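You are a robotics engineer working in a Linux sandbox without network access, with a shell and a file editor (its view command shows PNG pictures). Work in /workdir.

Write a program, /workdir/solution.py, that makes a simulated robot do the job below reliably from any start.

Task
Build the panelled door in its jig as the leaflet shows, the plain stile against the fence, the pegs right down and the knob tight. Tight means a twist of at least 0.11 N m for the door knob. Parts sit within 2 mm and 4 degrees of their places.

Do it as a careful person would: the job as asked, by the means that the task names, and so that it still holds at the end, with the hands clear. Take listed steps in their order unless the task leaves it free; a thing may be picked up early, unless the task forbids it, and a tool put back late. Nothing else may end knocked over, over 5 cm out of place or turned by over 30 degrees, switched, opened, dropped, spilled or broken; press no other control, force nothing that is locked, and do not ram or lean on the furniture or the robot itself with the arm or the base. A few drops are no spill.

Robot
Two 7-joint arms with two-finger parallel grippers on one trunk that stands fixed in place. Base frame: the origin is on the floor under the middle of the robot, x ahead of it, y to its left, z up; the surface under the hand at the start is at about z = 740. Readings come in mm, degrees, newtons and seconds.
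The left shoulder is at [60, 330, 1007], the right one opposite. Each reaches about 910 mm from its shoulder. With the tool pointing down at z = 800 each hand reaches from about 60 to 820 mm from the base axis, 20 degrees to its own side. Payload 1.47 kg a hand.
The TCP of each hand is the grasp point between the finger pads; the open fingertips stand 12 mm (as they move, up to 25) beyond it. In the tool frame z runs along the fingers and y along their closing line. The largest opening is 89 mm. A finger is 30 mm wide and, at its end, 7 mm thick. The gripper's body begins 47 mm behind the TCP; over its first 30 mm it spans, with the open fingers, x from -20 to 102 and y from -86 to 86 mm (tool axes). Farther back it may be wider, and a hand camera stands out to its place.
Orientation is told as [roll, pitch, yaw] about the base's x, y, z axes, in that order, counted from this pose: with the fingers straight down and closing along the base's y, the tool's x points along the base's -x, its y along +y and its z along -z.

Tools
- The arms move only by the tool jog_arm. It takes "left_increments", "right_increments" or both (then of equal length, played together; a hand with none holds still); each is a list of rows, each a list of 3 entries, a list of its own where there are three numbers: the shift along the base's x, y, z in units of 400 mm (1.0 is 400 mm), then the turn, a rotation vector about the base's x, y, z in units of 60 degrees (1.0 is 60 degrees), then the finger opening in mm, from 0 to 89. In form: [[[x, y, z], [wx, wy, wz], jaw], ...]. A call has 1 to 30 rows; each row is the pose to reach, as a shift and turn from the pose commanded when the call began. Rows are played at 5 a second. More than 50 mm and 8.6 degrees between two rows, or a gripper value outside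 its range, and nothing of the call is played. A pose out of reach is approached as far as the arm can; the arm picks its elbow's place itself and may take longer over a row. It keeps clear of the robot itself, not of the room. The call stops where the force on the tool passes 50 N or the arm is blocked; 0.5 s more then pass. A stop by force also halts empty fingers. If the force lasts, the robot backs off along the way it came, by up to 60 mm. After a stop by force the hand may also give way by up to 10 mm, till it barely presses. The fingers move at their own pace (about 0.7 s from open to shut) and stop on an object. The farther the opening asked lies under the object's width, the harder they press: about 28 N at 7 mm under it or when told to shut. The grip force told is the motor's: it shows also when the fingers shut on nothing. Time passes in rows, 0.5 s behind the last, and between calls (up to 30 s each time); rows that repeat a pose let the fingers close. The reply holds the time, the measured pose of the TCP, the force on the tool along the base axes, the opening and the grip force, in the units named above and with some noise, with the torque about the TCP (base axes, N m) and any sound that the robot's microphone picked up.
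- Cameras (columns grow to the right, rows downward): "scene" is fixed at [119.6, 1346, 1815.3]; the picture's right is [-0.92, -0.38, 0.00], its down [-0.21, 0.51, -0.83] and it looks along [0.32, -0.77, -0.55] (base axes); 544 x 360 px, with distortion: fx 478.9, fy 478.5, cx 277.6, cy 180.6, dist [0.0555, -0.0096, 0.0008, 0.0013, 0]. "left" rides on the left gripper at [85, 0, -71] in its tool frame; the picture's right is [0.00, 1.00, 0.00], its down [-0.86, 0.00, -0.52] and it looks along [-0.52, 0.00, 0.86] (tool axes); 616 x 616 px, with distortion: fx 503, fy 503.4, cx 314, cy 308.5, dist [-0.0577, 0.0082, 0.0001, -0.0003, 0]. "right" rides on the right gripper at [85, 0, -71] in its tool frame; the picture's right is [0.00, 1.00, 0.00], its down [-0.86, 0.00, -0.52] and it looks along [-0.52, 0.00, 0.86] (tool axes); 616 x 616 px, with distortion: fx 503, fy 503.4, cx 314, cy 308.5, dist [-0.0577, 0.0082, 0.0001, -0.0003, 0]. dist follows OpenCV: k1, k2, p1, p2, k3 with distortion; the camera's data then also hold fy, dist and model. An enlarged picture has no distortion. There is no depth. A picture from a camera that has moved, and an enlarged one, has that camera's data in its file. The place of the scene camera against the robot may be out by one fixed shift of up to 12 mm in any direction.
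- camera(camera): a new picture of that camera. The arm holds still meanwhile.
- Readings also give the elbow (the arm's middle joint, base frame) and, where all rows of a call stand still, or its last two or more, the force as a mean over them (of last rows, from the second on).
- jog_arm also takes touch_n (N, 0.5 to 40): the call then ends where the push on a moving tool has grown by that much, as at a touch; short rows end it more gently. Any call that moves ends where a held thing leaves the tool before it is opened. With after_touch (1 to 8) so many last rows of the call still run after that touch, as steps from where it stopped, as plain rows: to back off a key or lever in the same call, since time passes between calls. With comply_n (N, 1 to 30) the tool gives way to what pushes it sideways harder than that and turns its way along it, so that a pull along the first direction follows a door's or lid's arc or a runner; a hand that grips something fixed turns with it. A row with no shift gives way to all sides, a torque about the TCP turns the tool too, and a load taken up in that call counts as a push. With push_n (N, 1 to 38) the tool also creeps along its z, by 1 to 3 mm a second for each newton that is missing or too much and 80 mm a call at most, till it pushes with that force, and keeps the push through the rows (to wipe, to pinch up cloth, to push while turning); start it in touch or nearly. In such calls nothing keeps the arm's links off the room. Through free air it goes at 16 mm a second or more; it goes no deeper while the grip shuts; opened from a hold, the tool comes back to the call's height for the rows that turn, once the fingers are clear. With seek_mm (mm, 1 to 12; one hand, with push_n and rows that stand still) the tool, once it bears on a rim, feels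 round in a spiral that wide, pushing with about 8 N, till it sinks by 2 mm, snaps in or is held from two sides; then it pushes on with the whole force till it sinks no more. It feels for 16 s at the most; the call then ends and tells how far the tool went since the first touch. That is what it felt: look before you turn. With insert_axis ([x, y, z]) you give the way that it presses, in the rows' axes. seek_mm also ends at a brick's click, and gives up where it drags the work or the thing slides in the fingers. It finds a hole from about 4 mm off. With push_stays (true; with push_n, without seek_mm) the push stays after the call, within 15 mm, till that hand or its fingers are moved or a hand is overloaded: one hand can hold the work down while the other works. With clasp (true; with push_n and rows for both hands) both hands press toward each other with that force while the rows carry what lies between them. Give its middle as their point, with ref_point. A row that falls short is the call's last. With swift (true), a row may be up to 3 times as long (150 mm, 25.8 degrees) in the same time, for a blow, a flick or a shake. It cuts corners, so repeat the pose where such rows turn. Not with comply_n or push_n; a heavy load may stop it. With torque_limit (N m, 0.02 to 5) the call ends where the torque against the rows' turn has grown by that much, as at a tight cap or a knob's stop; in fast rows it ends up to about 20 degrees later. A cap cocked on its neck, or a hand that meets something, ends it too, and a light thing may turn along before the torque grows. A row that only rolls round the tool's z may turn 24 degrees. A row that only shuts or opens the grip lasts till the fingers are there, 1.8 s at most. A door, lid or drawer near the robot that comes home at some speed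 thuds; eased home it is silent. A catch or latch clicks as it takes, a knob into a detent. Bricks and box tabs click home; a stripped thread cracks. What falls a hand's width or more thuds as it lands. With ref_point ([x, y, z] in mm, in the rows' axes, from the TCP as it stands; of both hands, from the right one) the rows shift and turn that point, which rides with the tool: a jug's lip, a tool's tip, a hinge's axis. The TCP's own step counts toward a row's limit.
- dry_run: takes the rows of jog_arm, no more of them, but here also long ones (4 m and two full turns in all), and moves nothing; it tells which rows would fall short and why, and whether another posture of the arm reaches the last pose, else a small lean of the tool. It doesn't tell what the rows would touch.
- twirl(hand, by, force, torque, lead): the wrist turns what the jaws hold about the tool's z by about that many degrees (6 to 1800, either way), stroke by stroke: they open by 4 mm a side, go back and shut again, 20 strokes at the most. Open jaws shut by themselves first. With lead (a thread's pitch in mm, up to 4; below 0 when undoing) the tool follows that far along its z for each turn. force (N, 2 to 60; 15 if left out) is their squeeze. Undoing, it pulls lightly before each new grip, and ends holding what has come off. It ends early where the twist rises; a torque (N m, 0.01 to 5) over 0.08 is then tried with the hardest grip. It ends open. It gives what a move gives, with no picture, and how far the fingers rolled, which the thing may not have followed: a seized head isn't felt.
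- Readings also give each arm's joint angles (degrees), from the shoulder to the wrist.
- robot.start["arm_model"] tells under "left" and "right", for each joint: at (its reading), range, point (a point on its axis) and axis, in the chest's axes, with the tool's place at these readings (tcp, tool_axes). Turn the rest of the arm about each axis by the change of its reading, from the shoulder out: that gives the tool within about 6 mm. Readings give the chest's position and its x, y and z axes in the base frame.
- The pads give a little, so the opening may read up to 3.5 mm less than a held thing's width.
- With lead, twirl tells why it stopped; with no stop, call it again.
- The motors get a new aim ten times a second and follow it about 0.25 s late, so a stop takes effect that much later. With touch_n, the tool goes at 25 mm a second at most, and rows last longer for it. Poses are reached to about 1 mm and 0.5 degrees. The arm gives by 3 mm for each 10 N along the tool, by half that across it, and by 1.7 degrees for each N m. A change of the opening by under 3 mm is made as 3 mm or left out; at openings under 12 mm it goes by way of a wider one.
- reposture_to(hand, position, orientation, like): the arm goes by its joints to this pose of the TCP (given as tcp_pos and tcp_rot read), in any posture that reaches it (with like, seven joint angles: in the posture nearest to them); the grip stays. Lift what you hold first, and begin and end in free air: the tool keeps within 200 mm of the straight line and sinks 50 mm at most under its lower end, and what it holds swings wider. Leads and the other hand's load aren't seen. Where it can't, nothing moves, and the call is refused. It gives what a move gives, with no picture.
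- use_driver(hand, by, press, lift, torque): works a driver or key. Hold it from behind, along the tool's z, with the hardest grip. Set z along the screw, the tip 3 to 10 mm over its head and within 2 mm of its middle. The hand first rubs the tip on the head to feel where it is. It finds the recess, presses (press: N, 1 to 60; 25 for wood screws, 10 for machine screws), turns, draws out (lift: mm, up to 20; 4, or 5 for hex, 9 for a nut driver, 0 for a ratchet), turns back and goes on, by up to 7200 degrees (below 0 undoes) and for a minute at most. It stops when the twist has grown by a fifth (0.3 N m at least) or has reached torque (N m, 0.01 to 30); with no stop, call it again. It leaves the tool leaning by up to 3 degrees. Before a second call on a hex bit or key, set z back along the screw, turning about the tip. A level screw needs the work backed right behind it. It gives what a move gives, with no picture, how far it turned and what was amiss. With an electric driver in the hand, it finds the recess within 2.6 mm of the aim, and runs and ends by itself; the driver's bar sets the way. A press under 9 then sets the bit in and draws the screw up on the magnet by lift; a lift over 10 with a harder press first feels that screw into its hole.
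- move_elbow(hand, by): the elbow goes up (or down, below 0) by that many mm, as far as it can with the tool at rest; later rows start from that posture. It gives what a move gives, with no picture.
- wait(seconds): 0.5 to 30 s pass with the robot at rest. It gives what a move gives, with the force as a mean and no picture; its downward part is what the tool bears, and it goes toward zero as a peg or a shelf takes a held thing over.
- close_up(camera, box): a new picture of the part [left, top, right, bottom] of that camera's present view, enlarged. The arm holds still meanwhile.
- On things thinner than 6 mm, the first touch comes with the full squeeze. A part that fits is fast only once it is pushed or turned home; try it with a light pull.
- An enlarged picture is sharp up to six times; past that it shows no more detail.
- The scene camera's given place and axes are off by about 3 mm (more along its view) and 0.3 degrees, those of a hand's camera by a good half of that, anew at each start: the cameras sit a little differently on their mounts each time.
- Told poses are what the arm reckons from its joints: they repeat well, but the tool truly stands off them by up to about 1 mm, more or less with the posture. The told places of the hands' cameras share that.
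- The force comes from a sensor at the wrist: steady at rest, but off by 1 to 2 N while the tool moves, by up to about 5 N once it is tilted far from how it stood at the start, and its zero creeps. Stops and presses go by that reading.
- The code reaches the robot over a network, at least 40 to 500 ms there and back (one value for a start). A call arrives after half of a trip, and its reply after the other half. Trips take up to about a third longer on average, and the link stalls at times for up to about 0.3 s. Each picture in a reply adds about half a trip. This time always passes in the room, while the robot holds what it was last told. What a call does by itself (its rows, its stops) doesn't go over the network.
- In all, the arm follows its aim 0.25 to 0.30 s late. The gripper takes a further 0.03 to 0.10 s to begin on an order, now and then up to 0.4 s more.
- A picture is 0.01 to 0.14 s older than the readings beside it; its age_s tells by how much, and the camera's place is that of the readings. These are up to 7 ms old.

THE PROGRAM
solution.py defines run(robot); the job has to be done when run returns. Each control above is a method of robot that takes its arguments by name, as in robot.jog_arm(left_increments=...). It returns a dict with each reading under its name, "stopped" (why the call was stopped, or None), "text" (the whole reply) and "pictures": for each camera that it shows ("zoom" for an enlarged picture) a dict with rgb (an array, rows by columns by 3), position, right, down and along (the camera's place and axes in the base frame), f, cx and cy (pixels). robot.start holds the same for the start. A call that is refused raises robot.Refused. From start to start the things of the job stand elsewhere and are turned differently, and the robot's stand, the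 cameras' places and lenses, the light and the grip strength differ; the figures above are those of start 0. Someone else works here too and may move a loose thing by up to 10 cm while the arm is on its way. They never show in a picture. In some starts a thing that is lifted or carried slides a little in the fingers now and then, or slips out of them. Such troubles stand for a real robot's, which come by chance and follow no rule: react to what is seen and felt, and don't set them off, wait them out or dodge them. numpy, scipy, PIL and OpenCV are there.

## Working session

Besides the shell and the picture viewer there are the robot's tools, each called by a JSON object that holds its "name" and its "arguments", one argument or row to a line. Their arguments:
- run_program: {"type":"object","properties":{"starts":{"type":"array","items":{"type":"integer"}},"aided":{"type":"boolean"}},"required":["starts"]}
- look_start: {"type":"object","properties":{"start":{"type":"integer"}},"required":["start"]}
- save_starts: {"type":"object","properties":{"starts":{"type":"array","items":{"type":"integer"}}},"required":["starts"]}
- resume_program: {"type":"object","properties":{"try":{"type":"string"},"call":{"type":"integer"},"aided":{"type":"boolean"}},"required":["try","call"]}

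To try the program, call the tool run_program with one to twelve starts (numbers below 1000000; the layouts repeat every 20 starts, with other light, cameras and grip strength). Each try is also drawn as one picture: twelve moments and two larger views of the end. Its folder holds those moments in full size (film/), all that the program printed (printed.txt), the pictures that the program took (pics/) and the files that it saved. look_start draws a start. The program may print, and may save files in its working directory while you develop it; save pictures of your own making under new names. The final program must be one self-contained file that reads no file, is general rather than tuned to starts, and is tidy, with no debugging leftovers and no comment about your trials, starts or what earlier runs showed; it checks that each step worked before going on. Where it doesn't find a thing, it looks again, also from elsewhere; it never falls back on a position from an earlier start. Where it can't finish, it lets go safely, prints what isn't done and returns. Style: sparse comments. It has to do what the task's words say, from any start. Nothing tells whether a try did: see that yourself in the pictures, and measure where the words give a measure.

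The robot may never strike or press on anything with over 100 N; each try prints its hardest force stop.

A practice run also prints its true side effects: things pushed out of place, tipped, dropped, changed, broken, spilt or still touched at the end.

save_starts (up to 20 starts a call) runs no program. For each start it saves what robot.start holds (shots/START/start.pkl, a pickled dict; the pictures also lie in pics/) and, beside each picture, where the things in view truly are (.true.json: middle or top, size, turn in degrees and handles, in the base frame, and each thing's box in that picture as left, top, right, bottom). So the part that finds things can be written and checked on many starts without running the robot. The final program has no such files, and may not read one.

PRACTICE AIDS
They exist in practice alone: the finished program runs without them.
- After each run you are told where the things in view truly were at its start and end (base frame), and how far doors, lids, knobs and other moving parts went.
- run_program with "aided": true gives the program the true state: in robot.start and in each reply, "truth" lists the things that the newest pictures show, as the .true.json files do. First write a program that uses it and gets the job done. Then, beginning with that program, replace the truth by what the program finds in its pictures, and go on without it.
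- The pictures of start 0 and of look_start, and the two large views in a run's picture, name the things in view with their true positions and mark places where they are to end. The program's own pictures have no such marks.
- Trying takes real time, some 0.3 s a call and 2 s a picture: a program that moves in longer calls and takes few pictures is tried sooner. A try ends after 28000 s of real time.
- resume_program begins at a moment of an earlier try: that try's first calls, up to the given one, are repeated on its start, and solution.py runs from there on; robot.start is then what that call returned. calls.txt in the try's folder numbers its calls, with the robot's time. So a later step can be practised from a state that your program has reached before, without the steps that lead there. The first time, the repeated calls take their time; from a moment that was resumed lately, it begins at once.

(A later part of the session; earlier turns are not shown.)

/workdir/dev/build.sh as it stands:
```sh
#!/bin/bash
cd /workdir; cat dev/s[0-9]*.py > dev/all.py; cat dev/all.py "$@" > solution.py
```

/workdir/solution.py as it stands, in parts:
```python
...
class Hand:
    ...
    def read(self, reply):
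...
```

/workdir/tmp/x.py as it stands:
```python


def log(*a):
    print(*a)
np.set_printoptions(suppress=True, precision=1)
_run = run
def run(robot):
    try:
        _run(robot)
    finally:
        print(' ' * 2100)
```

```bash
cd /workdir; cat dev/s3_arm.py dev/s4_bench.py
```

```text
# ---------------------------------------------------------------- arms

WRIST_RANGE = (125.0, 630.0)


class Hand:
    def __init__(self, robot, side):
        self.robot, self.side = robot, side
        self.sign = 1 if side == 'left' else -1
        chest = Pose(robot.start['chest position'], np.array(robot.start['chest axes']).T)
        self.shoulder = chest(robot.start['arm_model'][side]['point'][0])
        self.read(robot.start)
        self.aim, self.jaw = self.pose, OPEN
        self.held = self.grip = None
        self.parked = False
        view = View(robot.start['pictures'][side], self.pose, self.gap)
        self.first_views, self.green = [view], view.green
        self.mount = find_mount(self.first_views)

    def look(self):
        view = View(self.robot.camera(camera=self.side)['pictures'][self.side], self.pose, self.gap, self.mount, self.green)
        self.green = view.green
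        if len(self.first_views) < 4 and self.gap > OPEN - 1:
            self.first_views.append(view)
            self.mount = find_mount(self.first_views)
        return view

    def read(self, reply):
        key = self.side + '_'
        self.pose = Pose(reply[key + 'tcp_pos'], turn(*reply[key + 'tcp_rot'][::-1]))
        self.force = np.array(reply[key + 'contact_force'])
        self.moment = np.array(reply[key + 'moment'])
        self.gap = reply[key + 'finger_gap']
        self.squeeze = reply[key + 'gripper_force']
        self.joints = reply[key + 'joint angles']
        self.elbow = np.array(reply[key + 'elbow'])
        self.reply = reply

    def stretch(self, pose):
        """The distance from shoulder to wrist, and the last joint's angle counted from its end."""
        axis = pose.R[:, 2]
        d = pose.p + 247 * axis - self.shoulder
        out = unit(d - (d @ axis) * axis)
        roll = np.degrees(np.arctan2(np.cross(out, pose.R[:, 0]) @ axis, out @ pose.R[:, 0]))
        return np.linalg.norm(d - 76 * out), (roll + 15 * self.sign) % 360

    def strain(self, *poses):
        """0 where the poses are easy to take one after the other, inf where they are not possible."""
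        worst, last = 0.0, None
        for pose in poses:
            reach, roll = self.stretch(pose)
            if not WRIST_RANGE[0] < reach < WRIST_RANGE[1] or not 25 < roll < 335:
                return np.inf
            if last is not None and abs(roll - last) > 180:
                return np.inf
            last = roll
            worst = max(worst, max(reach - 590, 200 - reach, 0) / 40 + max(abs(roll - 180) - 115, 0) / 40)
        return worst

    def play(self, rows, **options):
        """Plays (pose, jaw) rows; returns why they were stopped, or None."""
        self.parked = False
        for i in range(0, len(rows), 20):
            part = rows[i:i + 20]
            steps = [[((pose.p - self.aim.p) / 400).tolist(), (rotvec(pose.R @ self.aim.R.T) / 60).tolist(),
                      float(np.clip(jaw, 0, OPEN))] for pose, jaw in part]
            self.read(self.robot.jog_arm(**{self.side + '_increments': steps}, **options))
            self.aim, self.jaw = part[-1]
            stopped = self.reply['stopped']
            miss = self.pose.p - self.aim.p
            slew = rotvec(self.pose.R @ self.aim.R.T)
            loaded = np.linalg.norm(self.force) > 3
            if not stopped and not loaded and (np.linalg.norm(miss) > 3.5 or np.linalg.norm(slew) > 2.5):
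                log('SHORT', self.side, miss, slew, self.joints, self.reply['text'].split('chest axes')[-1][60:])
                stopped = 'fell short'
            if stopped:
                self.aim = self.pose
                return stopped
            if not loaded:
                # The commanded pose is not told; keep its estimate near what is measured.
                self.aim = Pose(self.aim.p + 0.35 * miss, spin(0.35 * slew) @ self.aim.R)
        return None

    def between(self, start, goal, step, long_way=False):
        """Poses from start to goal; with long_way the yaw keeps off the last joint's end."""
        swing = wrap(goal.yaw - start.yaw)
        if long_way:
            now = self.stretch(start)[1]
            if np.linalg.norm((start.p - self.aim.p)[:2]) < 1:
                now += 360 * round((180 + self.sign * self.joints[6] - now) / 360)
            bearing = [np.degrees(np.arctan2(*(q.p - self.shoulder)[1::-1])) for q in (start, goal)]
            guess = self.stretch(goal)[1] - now + wrap(bearing[1] - bearing[0])
            swing = guess + wrap(swing - guess)
        lean = turn(-start.yaw) @ start.R
        change = rotvec(turn(-goal.yaw) @ goal.R @ lean.T)
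        angle = np.hypot(swing, np.linalg.norm(change))
        count = int(max(np.linalg.norm(goal.p - start.p) / step, angle / min(7.5, 1.5 + step / 4))) + 1
        return [Pose(start.p + f * (goal.p - start.p), turn(start.yaw + f * swing) @ spin(f * change) @ lean)
                for f in np.arange(1, count + 1) / count]

    def line(self, goal, step=40.0, jaw=None, hold=0, **options):
        jaw = self.jaw if jaw is None else jaw
        poses = self.between(self.aim, goal, step) + [goal] * hold
        return self.play([(pose, jaw) for pose in poses], **options)

    def can_follow(self, poses):
        return all(WRIST_RANGE[0] - 5 < self.stretch(pose)[0] < WRIST_RANGE[1] + 8 for pose in poses)

    def route(self, start, stations, step):
        poses, last = [], start
        for station in stations:
            poses += self.between(last, station, step, long_way=True)
            last = station
        return poses

    def lift_elbow(self):
        """The elbow creeps outward as the arm works, and would in the end cost it its reach."""
        axis = unit(self.pose.p + 247 * self.pose.R[:, 2] - self.shoulder)
        out = np.cross(np.cross(axis, self.elbow - self.shoulder), axis)
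        room = np.linalg.norm(out) * np.hypot(*axis[:2]) - out[2]
        if room > 85:
            was = self.joints
            self.read(self.robot.move_elbow(hand=self.side, by=float(room - 25)))
            log('elbow', self.side, '%.0f' % room, was, self.joints, self.pose.p - self.aim.p, self.reply['stopped'])

    def twirl(self, by, **options):
        self.read(self.robot.twirl(hand=self.side, by=by, **options))
        self.aim, self.jaw = self.pose, self.gap
        return self.reply['fingers rolled'], self.reply['stopped']

    def reposture(self, goal):
        bearing = np.degrees(np.arctan2(*(goal.p - self.shoulder)[1::-1]))
        like = [-self.sign * bearing + 20, 10, -15, 110, 0, 75, self.sign * (self.stretch(goal)[1] - 180)]
        angles = Rotation.from_matrix(goal.R).as_euler('xyz', degrees=True)
        try:
            self.read(self.robot.reposture_to(hand=self.side, position=goal.p.tolist(),
                                              orientation=angles.tolist(), like=[float(a) for a in like]))
        except self.robot.Refused:
            return False
        self.aim = self.pose
        return np.linalg.norm(self.pose.p - goal.p) < 5


def eye_pose(target, yaw, slant, distance, high=0.0):
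    """The hand pose whose camera looks slant degrees off the vertical, with target high degrees above its middle."""
    R = turn(yaw, LENS_TILT - slant)
    along = turn(yaw, high - slant) @ -UP
    return Pose(target - distance * along - R @ LENS, R)


BODY = np.array([(-22, 22, -86, 86, 47, 77), (-104, -60, -48, 48, 52, 100), (-90, 50, -60, 60, 77, 150),
                 (-55, 55, -55, 55, 150, 300)], float).reshape(-1, 3, 2)


def hand_boxes(gap):
    return np.vstack([finger_boxes(gap), BODY])


def lowest(pose, boxes):
    return pose.p[2] + (boxes.mean(2) @ pose.R[2] - np.ptp(boxes, axis=2) / 2 @ np.abs(pose.R[2])).min()


class Solids:
    """The things' boxes, to keep clear of."""

    def __init__(self, things):
        self.centres = np.vstack([np.full(3, 1e5)] + [t.pose(t.shape.boxes.mean(2)) for t in things])
        self.halves = np.vstack([np.ones(3)] + [np.ptp(t.shape.boxes, axis=2) / 2 for t in things])
        self.axes = np.array([np.eye(3)] + [t.pose.R for t in things for _ in t.shape.boxes])

    def clearance(self, pose, boxes):
        """The least gap between these boxes, placed at pose, and the things'."""
        half = np.ptp(boxes, axis=2) / 2
        between = self.centres - pose(boxes.mean(2))[:, None]
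        cross = np.abs(pose.R.T @ self.axes)
        mine = np.abs(between @ pose.R) - half[:, None] - np.einsum('mij,mj->mi', cross, self.halves)
        theirs = np.abs(np.einsum('nmi,mij->nmj', between, self.axes)) - self.halves - np.einsum('mij,ni->nmj', cross, half)
        return np.maximum(mine, theirs).max(2).min()


def in_picture(pose, points):
    """The share of the points that a hand at this pose would see past its open fingers."""
    q = (pose * CAMERA).local(points)
    u, v = np.abs(q[:, 0] / q[:, 2]), q[:, 1] / q[:, 2]
    return np.mean((u < 0.56) & (np.abs(v) < 0.56) & ((v < 0.13) | (u < 0.28)))


# ---------------------------------------------------------------- looking, travelling and handling

WIDTH = {'plain stile': 36, 'knob stile': 36, 'rail': 40, 'muntin': 32, 'panel': 58, 'peg': 10, 'knob': 30}
HOVER = 55.0

# A grip is the hand's pose in the thing's frame, and the opening to come down with.
Grip = namedtuple('Grip', 'pose opening cost')
Plan = namedtuple('Plan', 'cost hand thing grip goal')


def tips_at(point, R, gap):
    """The hand pose, turned as R, that has the middle of the fingertips' ends at this point."""
    return Pose(point + tip_depth(gap) * R[:, 2], R)


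def grips(thing):
    """The ways to take a thing, the best first."""
    kind, width, found = thing.kind, WIDTH[thing.kind], []
    if isinstance(thing.shape, Flat):
        reach = int(thing.shape.boxes[0, 0, 1] - 25) // 16 * 16
        levels = (2, 5, 7.5) if kind == 'panel' else (2.5, 6.5, 10.5, 14)
        for along, yaw, pitch, level in itertools.product(range(-reach, reach + 1, 16), (0, 180), (0, 10, -10, 20, -20), levels):
            pose = tips_at(vec(along, 0, level + 16 * abs(np.sin(np.radians(pitch)))), turn(yaw, pitch), width)
            found.append((pose, (along / 55) ** 2 + abs(pitch) / 10 + (level / 7) ** 2))
    elif thing.pose.tilt < 20:
        for yaw, pitch, level in itertools.product(range(0, 360, 15), (0, 12, -12), (25, 30) if kind == 'peg' else (13,)):
            found.append((tips_at(vec(0, 0, level), turn(yaw, pitch), width), abs(pitch) / 4 + level / 5))
    else:
        # What lies is taken with a leaning hand, which can then lean the other way to stand it up.
        spot = thing.pose(vec(0, 0, 20))
        floor = lowest(thing.pose, thing.shape.boxes)
        for half, lean in itertools.product((0, 180), (0, 35, -35, 45, -45, 55, -55)):
            R = turn(thing.pose.yaw + half, lean)
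            if kind == 'peg':
                corner = vec(*spot[:2], floor + 1.6) + 5 * np.sign(lean) * turn(thing.pose.yaw + half)[:, 0]
                tips = corner - 16 * np.sign(lean) * R[:, 0]
            else:
                tips = spot - 8 * R[:, 2]
                tips[2] = max(tips[2], floor + 1.6 + 16 * abs(R[2, 0]))
            found.append((thing.pose.inv() * tips_at(tips, R, width), abs(lean) / 30))
    return sorted((Grip(pose, width + play, cost + price) for pose, cost in found for play, price in ((12, 0), (6, 1))),
                  key=lambda grip: grip.cost)


def upright(kind, point):
    """The poses of a peg or knob that stands on this point."""
    poses = [flat(*point, yaw) for yaw in range(0, 360, 30)]
    return poses + [pose * Pose((0, 0, 40), turn(0, 180)) for pose in poses if kind == 'peg']


class Bench:
    """What lies where, and the two hands that work on it."""

    def __init__(self, robot):
        self.robot = robot
        self.hands = [Hand(robot, 'left'), Hand(robot, 'right')]
        self.things, self.jig, self.last_seen = [], None, None

    def others(self, *these):
        return [thing for thing in self.things if thing not in these]

    def loose(self, *kinds):
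        return [thing for thing in self.things if thing.kind in (kinds or PARTS) and not thing.built]

    def missing(self):
        return [kind for kind, count in PARTS.items() if sum(t.kind == kind for t in self.things) < count]

    # Travelling

    def clear_height(self, hand, pose, jaw):
        """The pose, raised if need be till the hand and its load pass over everything on the bench."""
        top = max([TABLE + 30] + [t.pose(corners(np.c_[t.shape.low, t.shape.high]))[:, 2].max()
                                  for t in self.others(hand.held) if t.kind != 'leaflet'])
        under = min(lowest(pose, hand_boxes(gap)) for gap in (jaw, hand.jaw)) - 8
        if hand.held:
            under = min(under, lowest(pose * hand.grip.inv(), hand.held.shape.boxes))
        return pose.raised(max(0, top + 10 - under))

    def passes(self, hand, poses, jaw):
        tall = Solids([t for t in self.things if t.kind == 'leaflet'])
        boxes = hand_boxes(max(jaw, hand.jaw))
        return all(tall.clearance(pose, boxes) > 6 and
                   (not hand.held or tall.clearance(pose * hand.grip.inv(), hand.held.shape.boxes) > 6) for pose in poses)

    def travel(self, hand, goal, jaw=None):
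        """Up, across and down to goal, round the leaflet."""
        other = self.hands[1 - self.hands.index(hand)]
        if not other.parked and (goal.p[1] * hand.sign < 260 or other.pose.p[1] * other.sign < 150):
            self.park(other)
        self.go(hand, goal, hand.jaw if jaw is None else jaw)

    def go(self, hand, goal, jaw):
        step = 30.0 if hand.held else 45.0
        for _ in range(2):
            up, over = (self.clear_height(hand, pose, jaw) for pose in (hand.aim, goal))
            for back_up, back_over in sorted(itertools.product((0, 70, 150, 240), repeat=2), key=sum):
                vias = [pose.shifted(-back * unit((pose.p - hand.shoulder * (1, 0.5, 0)) * (1, 0.3, 0)))
                        for pose, back in ((up, back_up), (over, back_over)) if back]
                rise = hand.between(hand.aim, up, 20.0) if up.p[2] > hand.aim.p[2] + 1 else []
                across = hand.route(up, vias + [over], step)
                if self.passes(hand, across[1:-1], jaw) and hand.can_follow(across):
                    down = hand.between(over, goal, 20.0) if over.p[2] > goal.p[2] + 1 else []
                    stopped = hand.play([(pose, hand.jaw) for pose in rise] + [(pose, jaw) for pose in across + down + [goal]])
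                    break
            else:
                stopped = 'no way'
            self.check_load(hand)
            if not stopped:
                if not hand.held and lowest(goal, hand_boxes(jaw)) > TABLE + 60:
                    hand.lift_elbow()
                return
            log('go', hand.side, stopped, hand.pose, goal, hand.joints)
            hand.line(hand.aim.at_height(max(hand.aim.p[2], min(hand.aim.p[2] + 100, TABLE + 260))))
            hand.reposture(Pose((430, 300 * hand.sign, TABLE + 280), turn(goal.yaw)))
            self.check_load(hand)
        raise Trouble('the %s arm cannot get there' % hand.side)

    def park(self, hand):
        self.go(hand, flat(400, 480 * hand.sign, TABLE + 300, 150 * hand.sign), OPEN)
        hand.parked = True

    def check_load(self, hand):
        if hand.held and (hand.squeeze < 5 or abs(hand.gap - WIDTH[hand.held.kind]) > 5):
            thing, hand.held = hand.held, None
            thing.pose = Pose(hand.pose.p, thing.pose.R)
            self.lose(thing, 'is no longer between the fingers')

    def lose(self, thing, how):
        self.things.remove(thing)
        self.last_seen = thing.pose.p
        raise Trouble('the %s %s' % (thing.kind, how))

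    # Looking

    def look_at(self, points, hands=None, least=230.0, avoid=None):
        """A picture of the points from as nearly overhead as is easy."""
        points = np.asarray(points, float)
        centre = (points.min(0) + points.max(0)) / 2
        solids, boxes, options = Solids(self.things), hand_boxes(OPEN), []
        for hand, yaw, slant, distance in itertools.product(hands or self.hands, range(0, 360, 30), (0, 10, 22),
                                                            least * vec(1, 1.2, 1.45, 1.8)):
            pose = eye_pose(centre, yaw, slant + 5, distance, 6)
            cost = (hand.strain(pose) + slant / 14 + distance / 90 + 25 * (1 - in_picture(pose, points))
                    + abs(hand.stretch(pose)[1] - hand.stretch(hand.aim)[1]) / 250
                    + np.linalg.norm(pose.p - hand.aim.p) / 600)
            if avoid is not None:
                cost += max(0, 110 - np.linalg.norm((pose(LENS) - avoid.eye)[:2])) / 15
            options.append((cost, len(options), hand, pose))
        for cost, _, hand, pose in sorted(options):
            if np.isfinite(cost) and solids.clearance(pose, boxes) > 15:
                self.travel(hand, pose, OPEN)
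                return hand.look()
        raise Trouble('there is no way to look at that place')

    def look_down(self, x, y):
        hand = self.hands[0 if y >= 0 else 1]
        poses = [eye_pose(vec(x - short, y, TABLE), yaw, slant, distance) for short in (0, 70, 140)
                 for distance in (540, 440) for slant in (0, 10, 20, 30) for yaw in (180, 90 * hand.sign)]
        self.travel(hand, min(poses, key=lambda pose: hand.strain(pose) + poses.index(pose) / 3), OPEN)
        return hand.look()

    def survey(self):
        """Goes over the whole bench, row by row, till everything is found."""
        views = [hand.first_views[0] for hand in self.hands] if self.jig is None else []
        middle = 0 if self.jig is None else self.jig.pose.p[1]
        for x in (570, 400, 720):
            views += [self.look_down(x, middle + y) for y in (480, 160, -480, -160)]
            if self.jig is None:
                self.jig = find_jig(views)
                self.things += [self.jig] if self.jig else []
            if not any(t.kind == 'leaflet' for t in self.things):
                self.things += filter(None, [find_leaflet(views)])
            if self.jig:
                self.take_in(views)
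                if not self.missing():
                    return

    def take_in(self, views):
        """Brings what is known up to date with these views."""
        for thing in self.loose():
            view = best_view(views, thing)
            if share_in_view(view, thing, self.others(thing)) > 0.9:
                seen = refine(thing, view, self.things)
                if seen.fit > 0.55:
                    thing.pose = seen.pose
                else:
                    self.things.remove(thing)
        for finder, sort in ((find_flat, Flat), (find_turned, Turned)):
            kinds = [kind for kind in self.missing() if isinstance(SHAPES[kind], sort)]
            if sort is Flat and kinds and not any(t.kind == 'rack' for t in self.things):
                kinds.append('rack')
            for thing in finder(views, kinds, self.things) if kinds else []:
                if sum(t.kind == thing.kind for t in self.things) < PARTS.get(thing.kind, thing.fit > 0.7):
                    self.things.append(thing)
                    log('found', thing, '%.2f' % thing.fit)

    def search(self, near):
        """Looks for what is missing: around that point from two sides, then everywhere."""
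        around = near * (1, 1, 0) + [(x, y, TABLE + 15) for x in (-130, 0, 130) for y in (-130, 0, 130)]
        views = [self.look_at(around, least=330)]
        views.append(self.look_at(around, least=330, avoid=views[0]))
        self.take_in(views)
        if self.missing():
            self.survey()

    # Handling

    def cost_at(self, hand, pose, grip, solids):
        """How awkward it is to come down on a thing that lies at pose."""
        at = pose * grip.pose
        cost = hand.strain(at, at.raised(HOVER)) if at.tilt < 62 else np.inf
        if np.isfinite(cost):
            boxes = hand_boxes(grip.opening)
            if lowest(at, BODY) < TABLE + 12 or lowest(at, boxes) < TABLE + 1.2:
                return np.inf
            room = solids.clearance(at, boxes)
            if room < 1.2 or min(solids.clearance(at.raised(dz), boxes) for dz in (20, HOVER)) < 1.2:
                return np.inf
            cost += max(0, 8 - solids.clearance(at.raised(6), boxes)) / 3 + max(0, 2 - room) + (at.tilt / 45) ** 2
        return cost

    def plan(self, thing, goals, hands=None):
        """The easiest way to take the thing to one of the goals."""
        solids = Solids(self.others(thing))
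        best = Plan(np.inf, None, thing, None, None)
        for grip in grips(thing):
            if grip.cost >= best.cost:
                break
            for hand in hands or self.hands:
                first = grip.cost + self.cost_at(hand, thing.pose, grip, solids)
                roll = hand.stretch(thing.pose * grip.pose)[1]
                for goal in goals:
                    cost = first + abs(hand.stretch(goal * grip.pose)[1] - roll) / 250 if first < best.cost else np.inf
                    if cost < best.cost:
                        cost += self.cost_at(hand, goal, grip, solids)
                        if cost < best.cost:
                            best = Plan(cost, hand, thing, grip, goal)
        return best

    def free_spots(self, thing, near):
        """Level places with room to spare for the thing, the nearest to that point first."""
        others = self.others(thing)
        spots = self.jig.pose([(x, y, 0) for x in range(-222, 0, 20) for y in range(-480, 481, 20)])
        round_one = isinstance(thing.shape, Turned)
        (x0, y0, _), (x1, y1, _) = thing.shape.low - 16, thing.shape.high + 16
        ground = np.array(list(itertools.product(np.linspace(x0, x1, 5 if round_one else 24), np.linspace(y0, y1, 6), [0])))
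        solids = Solids([t for t in others if t is not self.jig])
        for spot in sorted(spots, key=lambda spot: np.linalg.norm(spot[:2] - near[:2])):
            for yaw in (0,) if round_one else (0, 90):
                pose = flat(*spot, self.jig.pose.yaw + yaw)
                heights = support(others, pose(ground))
                pose = pose.at_height(heights[0])
                # What is round may roll: it is kept off the jig and well away from the bench's edge.
                if round_one and (heights[0] > TABLE or self.jig.pose.local(spot)[0] < -190):
                    continue
                if (np.ptp(heights) < 1 and self.jig.pose.local(pose(ground))[:, 0].min() > -275
                        and solids.clearance(pose, thing.shape.boxes) > 18):
                    yield upright(thing.kind, pose.p) if round_one else [pose, pose * flat(0, 0, 0, 180)]

    def pass_on(self, thing, goals):
        """Puts the thing where it can be taken to one of the goals."""
        start, plans = thing.pose, []
        for near in (vec(self.jig.pose.p[0] - 222, 0), (start.p + goals[0].p) / 2, start.p):
            for spot in itertools.islice(self.free_spots(thing, near), 0, 12, 4):
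                first = self.plan(thing, spot)
                if first.hand:
                    thing.pose = first.goal
                    plans.append((first.cost + self.plan(thing, goals).cost, first))
                    thing.pose = start
        cost, plan = min(plans, key=lambda pair: pair[0], default=(np.inf, None))
        if not np.isfinite(cost):
            raise Trouble('there is no way to take the %s' % thing.kind)
        self.carry(plan)

    def carry(self, plan):
        self.take(plan)
        self.set_down(plan.hand, plan.goal, plan.grip.opening)

    def take(self, plan, along=()):
        """Comes down on the thing and grips it. What the closer look corrects goes for the things along, too."""
        hand, thing, grip = plan.hand, plan.thing, plan.grip
        self.travel(hand, (thing.pose * grip.pose).raised(HOVER), OPEN)
        seen = refine(thing, hand.look(), self.things)
        shift = seen.middle - thing.middle
        log('take', thing, hand.side, 'fit %.2f' % seen.fit, shift, grip.pose, grip.opening, '%.1f' % plan.cost)
        if seen.fit < 0.5 or np.linalg.norm(shift) > (3 if along else 7):
            self.lose(thing, 'is not where it was')
        thing.pose = seen.pose
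        for other in along:
            other.pose = other.pose.shifted(shift * (1, 1, 0))
        at = thing.pose * grip.pose
        hand.line(at.raised(38), jaw=grip.opening, hold=2)
        if hand.line(at, step=5.0, touch_n=4.0) and hand.pose.p[2] > at.p[2] + 1.5:
            log('came down', hand.pose, at)
            self.lose(thing, 'was in the way of the fingers')
        hand.line(hand.aim, jaw=max(WIDTH[thing.kind] - 10, 0))
        hand.held = thing
        self.check_load(hand)
        # The fingers have centred it between them.
        seat = hand.pose.inv() * thing.pose
        hand.grip = Pose(seat.p * (1, 0, 1), grip.pose.R.T).inv()

    def release(self, hand, opening):
        thing, hand.held = hand.held, None
        thing.pose = hand.pose * hand.grip.inv()
        hand.line(hand.aim, jaw=opening, hold=1)

    def set_down(self, hand, goal, opening):
        """Lowers what the hand holds till it is borne, and lets go."""
        at = goal * hand.grip
        self.travel(hand, at.raised(12))
        stopped = hand.line(at.raised(-4), step=2.5, touch_n=3.5)
        self.check_load(hand)
        log('set', hand.held.kind, stopped and stopped[:12], np.round(hand.pose.p - at.p, 1), hand.force)
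        thing = hand.held
        self.release(hand, opening)
        thing.pose = Pose(goal.p + (hand.pose.p - at.p) * (1, 1, 0), goal.R)
        if thing.kind == 'peg':
            thing.pose = flat(*thing.middle - 20 * UP)

    def let_go(self):
        """Puts down whatever is held, and lifts the hands."""
        for hand in self.hands:
            if hand.held:
                thing = hand.held
                hand.line(hand.aim.raised(-np.clip(hand.pose.p[2] - TABLE, 0, 300)), step=5.0, touch_n=4.0)
                self.release(hand, WIDTH[thing.kind] + 10)
            elif hand.jaw < hand.gap:
                hand.line(hand.aim, jaw=hand.gap + 6)
            hand.line(self.clear_height(hand, hand.aim, hand.jaw), step=15.0)
```

```bash
cd /workdir; cat dev/s5_door.py; cat dev/digest.sh; cat dev/sub.py; cat dev/data.py
```

```text
# ---------------------------------------------------------------- the door

# In the leaflet's order: the kind of part and its place (x, y, yaw) in the jig. A flat part is set down
# at x = start, slid in the fingers up to x = held_to, and pushed from there.
Step = namedtuple('Step', 'kind x y yaw start held_to', defaults=(0, None, None))
PLAIN_STILE = Step('plain stile', -18, 0, -90, -62, -56)
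RAILS = [Step('rail', -98, 110, 0, -131, -98), Step('rail', -98, -110, 180, -131, -98)]
INFILL = [Step('panel', -59, 0, 90, -222, -160), Step('muntin', -98, 0, 90, -210, -150), Step('panel', -137, 0, 90, -222, -167)]
KNOB_STILE = Step('knob stile', -178, 0, 90, -212, -207)
FRAME = [PLAIN_STILE, *RAILS, *INFILL, KNOB_STILE]
PEGS = [Step('peg', x, y) for x in (-23, -173) for y in (-109, 109)]
KNOB = Step('knob', -180, 0)
STEPS = [*FRAME, *PEGS, KNOB]

STUD = vec(0, 2, 18)
# How far above its seat a peg or the knob stands on the rim, and the knob on the start of its thread.
RIM = {'peg': 18.0, 'knob': 12.0}
THREAD = 6.0
TIGHT = 0.2
AROUND = [radius * turn(angle + 30 * ring)[:, 0] for ring, radius in enumerate((0, 1, 1.75, 2.1))
          for angle in range(0, 360 if radius else 1, 60)]


class Door(Bench):

    def __init__(self, robot):
        super().__init__(robot)
        self.done = {}

    def errors(self, part, step):
        """How far the part lies ahead of its place, to the left of it, and turned from it."""
        local = self.jig.pose.inv() * part.pose
        return local.p[0] - step.x, local.p[1] - step.y, wrap(local.yaw - step.yaw, 180 if step in INFILL else 360)

    def in_lane(self, part, step):
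        ahead, aside, askew = self.errors(part, step)
        return (step.start - step.x - 110 < ahead < 3 and abs(aside) < 7 and abs(askew) < 4
                and part.pose.tilt < 1 and abs(part.pose.p[2] - TABLE - BOARD) < 2 and self.jig.pose.local(part.pose.p)[0] > -235)

    def is_home(self, part, step, slack=0.0):
        ahead, aside, askew = self.errors(part, step)
        return self.in_lane(part, step) and ahead > -1.0 - slack and abs(aside) < 3 + slack and abs(askew) < 1.5 + slack

    def fixed(self):
        return [self.jig, *self.done.values()]

    def look_at_jig(self):
        """Measures the jig and the parts on it in one picture."""
        view = self.look_at(self.jig.pose([(x, y, 12) for x in (15, -100, -190, -235) for y in (-140, 0, 140)
                                           if x > -200 or not y]), least=280)
        seen = refine(self.jig, view, self.things)
        if seen.fit < 0.4:
            raise Trouble('the jig is not to be seen')
        move = seen.pose * self.jig.pose.inv()
        for thing in self.things:
            if thing is self.jig or self.on_jig(thing):
                thing.pose = move * thing.pose
        for step, part in list(self.done.items()):
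            if step in FRAME and step not in INFILL and len(outline(view, part, self.others(part), False)[0]) > 25:
                seen = refine(part, view, self.things, spans=(3, 1.6, 1, 1))
                log('   built', seen.kind, np.array(self.errors(seen, step)), '%.2f' % seen.fit)
                part.pose = seen.pose if seen.fit > 0.4 else part.pose
                pegged = any(peg in self.done for peg in PEGS)
                if not pegged and (seen.fit < 0.25 or not self.is_home(part, step, 0.7 if step is KNOB_STILE else 3)):
                    self.done.pop(step).built = False
        self.take_in([view])
        return view

    def on_jig(self, thing, margin=0.0):
        x, y, _ = self.jig.pose.local(thing.pose(thing.shape.face)).T
        return ((-248 - margin < x) & (x < 22) & (np.abs(y) < 155)).any()

    def fetch(self, kind, goals):
        """A plan that takes one of the loose parts to a goal; or, having put one where such a plan begins, None."""
        parts = self.loose(kind)
        parts = [part for part in parts if self.on_jig(part)] or parts
        plan = min((self.plan(part, goals) for part in parts), key=lambda plan: plan.cost)
        if plan.hand:
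            return plan
        parts.sort(key=lambda part: np.linalg.norm(part.pose.p - goals[0].p) - 300 * (self.plan(part, [part.pose]).hand is not None))
        log('pass on', parts[0])
        self.pass_on(parts[0], goals)
        return None

    # The frame

    def advance_part(self, step):
        part = next((part for part in self.loose(step.kind) if self.in_lane(part, step)), None)
        if part is None:
            goals = [self.jig.pose * flat(step.start, step.y, 0, step.yaw + half) for half in (0, 180)[:1 + (step in INFILL)]]
            plan = self.fetch(step.kind, goals)
            if plan:
                self.carry(plan)
        elif self.is_home(part, step):
            log('HOME', step.kind, np.array(self.errors(part, step)))
            part.built, self.done[step] = True, part
            return
        else:
            ahead, aside, askew = self.errors(part, step)
            side = self.lane(step)
            log('lane', step.kind, np.array([ahead, aside, askew]), '%.1f' % side)
            crooked = abs(step.y + aside - side) > 0.8
            if step in RAILS or step.x + ahead < step.held_to - 2 and (step in INFILL or crooked):
                self.slide(part, step, side)
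            if step not in RAILS:
                self.push(part, step)
        self.look_at_jig()

    def lane(self, step):
        """The y at which the part meets those that are already in."""
        if step is PLAIN_STILE or step in RAILS:
            return step.y
        ends = np.mean([self.jig.pose.local(self.done[rail].pose(vec(-70 if rail.y > 0 else 70, 0, 0)))[1] for rail in RAILS])
        return np.clip(0, ends - 0.4, ends + 0.4)

    def slide(self, part, step, side):
        """Grips the part where it lies and slides it toward the fence, feeling past corners that catch."""
        local = self.jig.pose.inv() * part.pose
        yaw = local.yaw - self.errors(part, step)[2]
        plan = self.plan(part, [part.pose])
        if not plan.hand:
            raise Trouble('there is no way to grip the %s' % part.kind)
        hand = plan.hand
        self.take(plan, along=self.fixed())

        def at(x, y):
            return self.jig.pose * flat(x, y, -0.5, yaw) * hand.grip

        def reached():
            return self.jig.pose.local((hand.pose * hand.grip.inv()).p)[0]

        lane, end = side, step.held_to + (3 if step in RAILS else 0)
        hand.line(at(local.p[0] - 2, side), step=2.0, touch_n=10.0)
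        for attempt in range(7):
            idle = hand.moment[2]
            hand.line(at(end, side), step=3.0, touch_n=16.0 if step in RAILS else 8.0)
            self.check_load(hand)
            x = reached()
            if x > step.held_to - 2.5:
                break
            hand.line(at(x + 3.5, side), step=2.0)
            arm = hand.pose.p - (hand.pose * hand.grip.inv()).p
            twist = hand.moment[2] - idle + np.cross(arm, hand.force)[2] / 1000
            sideways = hand.force @ self.jig.pose.R[:, 1]
            log('  caught', '%.1f %.1f' % (x, reached()), hand.force, '%.2f' % twist)
            if reached() > x + 2.2:
                continue
            hand.line(at(x - 4, side), step=2.0)
            if step in INFILL and abs(twist) > 0.1:
                side -= 0.7 * np.sign(twist)
            elif step in RAILS and abs(sideways) > 1.5:
                side += 1.0 * np.sign(sideways)
            else:
                side = lane + (1, -1, 2, -2)[attempt % 4]
            hand.line(at(x - 4, side), step=2.0)
        log('slid', part.kind, '%.1f' % reached(), hand.force)
        hand.line(Pose(hand.pose.p, hand.aim.R))
        self.release(hand, plan.grip.opening)
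        local = self.jig.pose.inv() * part.pose
        part.pose = self.jig.pose * flat(*local.p[:2], 0, yaw)
        if local.p[0] < step.held_to - 3:
            raise Trouble('the %s does not slide in' % part.kind)

    def push(self, part, step):
        """Pushes the part home with both fingers, wide apart, so that it stays square."""
        half = WIDTH[part.kind] / 2
        rear = self.jig.pose.local(part.pose([(x, y, 0) for x in (-55, 55) for y in (-half, half)]))[:, 0].min()
        # The panels and the muntin have play in their grooves, so only the first of them is pushed to a stop.
        firm = step not in INFILL[1:]

        def behind(x, yaw, pitch):
            R = turn(0, -pitch) @ turn(yaw)
            return self.jig.pose * tips_at(vec(x, 0, 2) + 14.8 * (2 * R[2, 0] * np.sign(R[2, 0]) * UP - turn(0, -pitch)[:, 0]), R, OPEN)

        solids, options = Solids(self.others(part)), []
        for hand, yaw, pitch in itertools.product(self.hands, (0, 180), (0, 8, 16)):
            first, last = behind(rear - 7, yaw, pitch), behind(step.x - half + 9 * firm, yaw, pitch)
            room = min(solids.clearance(pose, hand_boxes(OPEN)) for pose in (first, behind(step.x - half - 2, yaw, pitch), first.raised(30)))
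            cost = hand.strain(first, last) + pitch / 6 + np.linalg.norm(first.p - hand.aim.p) / 800
            options.append((cost if room > 1.2 else np.inf, len(options), hand, first, last))
        cost, _, hand, first, last = min(options)
        if not np.isfinite(cost):
            raise Trouble('there is no way to push the %s' % part.kind)
        self.travel(hand, first.raised(24), OPEN)
        if hand.line(first, step=5.0, touch_n=4.0) and hand.pose.p[2] > first.p[2] + 2:
            self.lose(part, 'was in the way of the fingers')
        stopped = hand.line(last, step=4.0, touch_n=14.0)
        short = (last.p - hand.pose.p) @ self.jig.pose.R[:, 0] - 9 * firm
        log('pushed', part.kind, hand.side, '%.1f' % short, hand.force, stopped and stopped[:10])
        hand.line(Pose(hand.pose.p - 5 * self.jig.pose.R[:, 0], hand.aim.R), step=3.0)
        local = self.jig.pose.inv() * part.pose
        part.pose = self.jig.pose * flat(step.x - max(short, 0), local.p[1], 0, local.yaw - self.errors(part, step)[2])

    # Pegs and knob

    def seat(self, step):
        """The stile that takes this peg or the knob, and the point of it on which that comes to stand."""
        stile = self.done[PLAIN_STILE if step.x > -100 else KNOB_STILE]
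        points = [STUD] if step is KNOB else [vec(x, y, 0) for x, y, _ in stile.shape.holes]
        return stile, min(points, key=lambda point: abs(self.jig.pose.local(stile.pose(point))[1] - step.y))

    def bring(self, step):
        """Takes a peg or the knob over its seat. Returns the hand, and its pose for the thing right down."""
        stile, point = self.seat(step)
        goals = upright(step.kind, stile.pose(point))[:12]
        lying = [part for part in self.loose(step.kind) if part.pose.tilt > 20]
        if lying and (self.on_jig(lying[0]) or len(lying) == len(self.loose(step.kind))):
            self.pass_on(lying[0], goals)
            return None, None
        plan = self.fetch(step.kind, goals)
        if not plan:
            return None, None
        hand, thing = plan.hand, plan.thing
        self.take(plan)
        self.travel(hand, (plan.goal * hand.grip).raised(RIM[step.kind] + 24))
        view = hand.look()
        thing.pose = hand.pose * hand.grip.inv()
        held = refine(thing, view, self.things, vec(0.7, 0.05, 4, 0.005, 3, 0.005), frame=hand.pose.R)
        seen = refine(stile, view, self.things, SHIFT, spans=(3, 1.6, 1, 1))
        log('over', step.kind, 'stile', seen.pose.p - stile.pose.p, '%.2f' % seen.fit, 'held', hand.pose.R.T @ (held.pose.p - thing.pose.p), '%.1f %.2f' % (held.pose.tilt, held.fit))
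        if held.fit > 0.4 and np.linalg.norm(held.pose.p - thing.pose.p) > 1.5:
            hand.grip = held.pose.inv() * hand.pose
        if seen.fit < 0.4:
            raise Trouble('the %s is not where it was' % stile.kind)
        seat = Thing('stud', Pose(seen.pose(point), seen.pose.R))
        if step is KNOB:
            stud = refine(seat, view, (), vec(3, 0.05, 0.05, 0.005, 0.005, 0.005), (3, 1.6, 1, 1), seen.pose.R)
            log('  stud', stud.pose.p - seat.pose.p, '%.2f' % stud.fit)
            seat = stud if stud.fit > 0.4 else seat
        return hand, Pose(seat.pose.p, plan.goal.R) * hand.grip

    def feel_in(self, hand, home):
        """Lowers the peg or knob into its seat and lets go. Where it meets the rim, it tries the places round about."""
        thing = hand.held
        rim, pitch = RIM[thing.kind], 2.2 if thing.kind == 'peg' else 1.1
        for offset in AROUND:
            aim = home.shifted(pitch * offset)
            hand.line(aim.raised(rim + 4), step=3.0, touch_n=4.0)
            hand.line(aim.raised(-3), step=2.5, touch_n=4.0)
            log('  feel', pitch * offset, hand.pose.p - home.p)
            if hand.pose.p[2] > home.p[2] + rim - 3:
                # A twist under light pressure lets a chamfer slide.
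                foot = Pose(hand.pose.p - 3 * UP, aim.R) * hand.grip.inv()
                hand.play([(foot * flat(0, 0, 0, twist) * hand.grip, hand.jaw) for twist in (0, 6, 12, 18, 12, 6, 0)])
                hand.line(hand.aim.raised(3))
                log('  twist', hand.pose.p - home.p)
                if hand.pose.p[2] < home.p[2] + rim - 1.8:
                    hand.line(aim.raised(-3), step=2.5, touch_n=4.0)
            self.check_load(hand)
            height = hand.pose.p[2] - home.p[2]
            if height < rim - 3:
                if thing.kind == 'knob' and height < THREAD - 3:
                    break
                self.release(hand, WIDTH[thing.kind] + 12)
                thing.pose = flat(*thing.pose.p)
                return thing
            hand.line(hand.aim.at_height(home.p[2] + max(height, rim) + 4))
        raise Trouble('the %s does not find its seat' % thing.kind)

    def press_on(self, hand, thing, force):
        """Presses on top of the thing with shut fingers, and so feels how high it stands."""
        top = tips_at(thing.pose(thing.shape.high * UP), hand.aim.R, 0)
        hand.line(top.raised(8), step=10.0)
        hand.line(hand.aim, jaw=0)
        touched = hand.line(top.raised(-22), step=2.5, touch_n=force)
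        sunk = top.p[2] - hand.pose.p[2] + 3 * np.sin(np.radians(top.tilt))
        hand.line(hand.aim.raised(15))
        if not touched:
            self.lose(thing, 'is not under the fingers')
        thing.pose = thing.pose.raised(-sunk)

    def fit_peg(self, step):
        hand, home = self.bring(step)
        if hand:
            peg = self.feel_in(hand, home)
            for force in (8.0, 30.0):
                self.press_on(hand, peg, force)
                log('  pressed', '%.1f' % (peg.pose.p[2] - TABLE - BOARD))
                if abs(peg.pose.p[2] - TABLE - BOARD) < 1.5:
                    peg.built, self.done[step] = True, peg
                    return
            raise Trouble('the peg does not go right down')

    def fit_knob(self, step):
        hand, home = self.bring(step)
        if not hand:
            return
        knob = self.feel_in(hand, home)
        # From here on the knob is on its thread, and lifting it would lift the door.
        knob.built, self.done[step] = True, knob
        stile, point = self.seat(step)
        axis = vec(*knob.pose.p[:2], stile.pose(point)[2])
        turned, stopped = 0.0, None
        while not stopped and turned < 10 * 360:
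            # The hand wanders as it twirls, so it is set back over the stud after each turn.
            hand.line(tips_at(axis + (12 + max(THREAD - turned / 360, 0)) * UP, turn(hand.aim.yaw), WIDTH['knob']), step=4.0)
            rolled, stopped = hand.twirl(360, force=15, torque=TIGHT, lead=1.0)
            turned += max(rolled, 90)
            log('  twirl', rolled, stopped, hand.pose.p - axis)
        knob.pose = flat(*axis + THREAD * UP)
        self.press_on(hand, knob, 5.0)
        log('  knob', '%.1f' % (knob.pose.p[2] - axis[2]))
        if 'torque' not in (stopped or '') or knob.pose.p[2] > axis[2] + 1.5:
            raise GiveUp('the knob does not come tight')

    def square_up(self):
        """The twist on the knob shifts the door, so the door is led back to its place by the knob."""
        stile, knob = self.done[KNOB_STILE], self.done[KNOB]
        for allowed in (0.9, 1.1, 1.3, 1.5, 1.8):
            self.look_at_jig()
            ahead, aside, askew = self.errors(stile, KNOB_STILE)
            wide = max(abs(self.errors(self.done[step], step)[1]) for step in (*RAILS, KNOB_STILE))
            log('square', np.array([ahead, aside, askew, wide]))
            if max(wide, 2.3 * abs(askew) - ahead) < allowed:
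                return
            knob.pose = flat(*stile.pose(STUD))
            options = [(hand, tips_at(knob.pose(12 * UP), turn(self.jig.pose.yaw + yaw), WIDTH['knob']))
                       for hand in self.hands for yaw in (90, -90)]
            hand, at = min(options, key=lambda pair: pair[0].strain(pair[1]) + np.linalg.norm(pair[0].aim.p - pair[1].p) / 500)
            if abs(aside) > 0.6:
                self.travel(hand, at.raised(20), 44)
                hand.line(at, step=5.0, touch_n=4.0)
                hand.line(at, jaw=20)
                place = self.jig.pose * flat(KNOB_STILE.x + 1.5, 0, 0, KNOB_STILE.yaw)
                hand.line(place * stile.pose.inv() * at, step=1.5, hold=1)
                hand.line(hand.aim, jaw=44, hold=1)
                stile.pose = place
            self.push(stile, KNOB_STILE)
        raise GiveUp('the door does not sit square in the jig')

    def build(self):
        self.survey()
        tries = Counter()
        while len(self.done) < len(STEPS):
            step = next(step for step in STEPS if step not in self.done)
            tries[step] += 1
            if tries[step] > 14:
                raise GiveUp('the %s does not go in' % step.kind)
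            try:
                if self.missing():
                    self.search(self.jig.pose(vec(-110, 0, 0)) if self.last_seen is None else self.last_seen)
                    if not self.loose(step.kind):
                        raise GiveUp('no %s is to be found' % step.kind)
                (self.advance_part if step in FRAME else self.fit_peg if step in PEGS else self.fit_knob)(step)
            except Trouble as why:
                log('TROUBLE', why)
                self.let_go()
        self.square_up()


def run(robot):
    door = Door(robot)
    try:
        door.build()
        print('The door is built.')
    except (GiveUp, Trouble, robot.Refused) as why:
        print('Not finished: %s. Not done: %s.' % (why, ', '.join(step.kind for step in STEPS if step not in door.done) or 'the last check'))
        door.let_go()
    for hand in door.hands:
        door.park(hand)
#!/bin/bash
for d in /workdir/runs/$1_start*; do echo "== $(basename $d)"; grep -v "^found\|^   built\|^  twirl 360\|^HOME\|^ *$" $d/printed.txt | awk '
/^take/ { if (match($0,/fit [0-9.]+/)) { f=substr($0,RSTART+4,4)+0; n=$NF+0; if (f<0.7 || (n>6 && $2!="peg") || n>12) print; } next }
/^set/ { if ($0 !~ /stopped/) print; next }
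/^lane|^slid/ { next }
/^pushed/ { if ($0 ~ /fell/) print; next }
/^over/ { f=$NF+0; if (f<0.45) print; next }
/^  feel \[0. 0. 0.\]/ { z=$NF+0; if ($(NF)=="]") z=$(NF-1)+0; if (z>7) print; next }
/^  pressed/ { if ($2>0.9 || $2<-0.9) print; next }
{ print }' | cut -c1-${2:-150}; done
def sub(p,*pairs):
    p='/workdir/dev/'+p; s=open(p).read()
    for a,b in pairs:
        assert s.count(a)==1,(p,a,s.count(a))
        s=s.replace(a,b)
    open(p,'w').write(s)
import sys,glob,pickle,json; sys.path.insert(0,'/workdir/dev')
from all import *
np.set_printoptions(suppress=True,precision=2,linewidth=200)
def surveys():
    for f in sorted(glob.glob('/workdir/runs/00[89]_start*/survey.pkl')):
        yield int(f.split('start')[1].split('/')[0]),pickle.load(open(f,'rb'))
def truth_things(truths):
    seen={}
    for tr in truths:
        for t in tr or []: seen[(t['name'],tuple(t['centre']))]=t
    out=[]
    for t in seen.values():
        n=t['name'].replace('door ','').replace('walnut ','')
        if n=='leaflet': continue
        yaw=t['yaw']+(-90 if n=='rail' else 0); c=t['centre']
        th=Thing(n,flat(c[0],c[1],t['foot_top_z'][0],yaw))
        if n=='peg' and t['tilt']>45: R=turn(yaw,90); th.pose=Pose(vec(*c)-R@vec(0,0,20),R)
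        out.append(th)
    return out
def draw(view,things,k=1,others=()):
    im=cv2.resize(view.image.astype(np.uint8),None,fx=k,fy=k,interpolation=cv2.INTER_CUBIC)[:,:,::-1].copy()
    for t in things:
        _,px,_=outline(view,t,[o for o in others if o is not t],True)
        for u,v in (px+0.5)*k-0.5: cv2.circle(im,(int(round(u*8)),int(round(v*8))),8,(255,0,255),-1,cv2.LINE_AA,3)
        u,v=view.project(t.middle)*k
        if len(px): cv2.putText(im,'%s %.2f'%(t.kind,t.fit),(int(u)-30,int(v)),0,0.4,(255,255,0),1)
    return im
def mkview(x,m=None): return View(x['pic'],Pose(x['p'],x['R']),x['gap'],m)
def picview(p,gap=88.8,m=None):
    ax=np.column_stack([p['right'],p['down'],p['along']]); c=Pose(p['position'],Rotation.from_matrix(ax).as_matrix())
    return View(p,c*CAMERA.inv(),gap,m)
def calviews(sv):
    out={}
    for h in ('left','right'):
        X=[x for x in sv if x['side']==h]; V=[mkview(x) for x in X]; find_mount(V)
        for x,v in zip(X,V): out[h,x['tag']]=v
    return out
from PIL import Image
def runpic(path,gap=88.8,m=None):
    p=json.load(open(path.replace('.png','.json'))); p['rgb']=np.array(Image.open(path).convert('RGB'))
    return picview(p,gap,m)
def runmount(run,side):
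    fs=sorted(glob.glob('/workdir/runs/%s/pics/*_%s.png'%(run,side)))[:3]
    return find_mount([runpic(f) for f in fs])
def fitdraw(view,t,others=(),k=4,r=60):
    """crop with model points (green=found) and measured edge"""
    c=view.project(t.middle); u0,v0=int(c[0])-r,int(c[1])-r
    M=np.float32([[k,0,-u0*k+(k-1)/2],[0,k,-v0*k+(k-1)/2]])
    im=cv2.warpAffine(view.image.astype(np.uint8),M,(2*r*k,2*r*k),flags=cv2.INTER_CUBIC)[:,:,::-1].copy()
    pts,px,n=outline(view,t,[o for o in others if o is not t],True); sc=view.scale(t.middle)
    inner=np.median(view.sample(px-0.7*(sc+2)*n),0)
    off,con=view.find_edges(px,n,max(sc,1.5),inner)
    for p,nn,o,cc in zip(px,n,off,con):
        q=(p-(u0,v0))*k+(k-1)/2; e=q+nn*o*k
        cv2.circle(im,tuple(int(x) for x in q),1,(255,0,255),-1)
        cv2.circle(im,tuple(int(x) for x in e),2,(0,255,0) if cc>0.0225 else (0,0,255),-1)
    cv2.putText(im,'%.2f'%t.fit,(5,15),0,0.5,(255,255,0),1)
    return im
```

```bash
cd /workdir; dev/build.sh tmp/x.py; python -c "import ast;ast.parse(open('solution.py').read())"; nproc
```

```text
2
```

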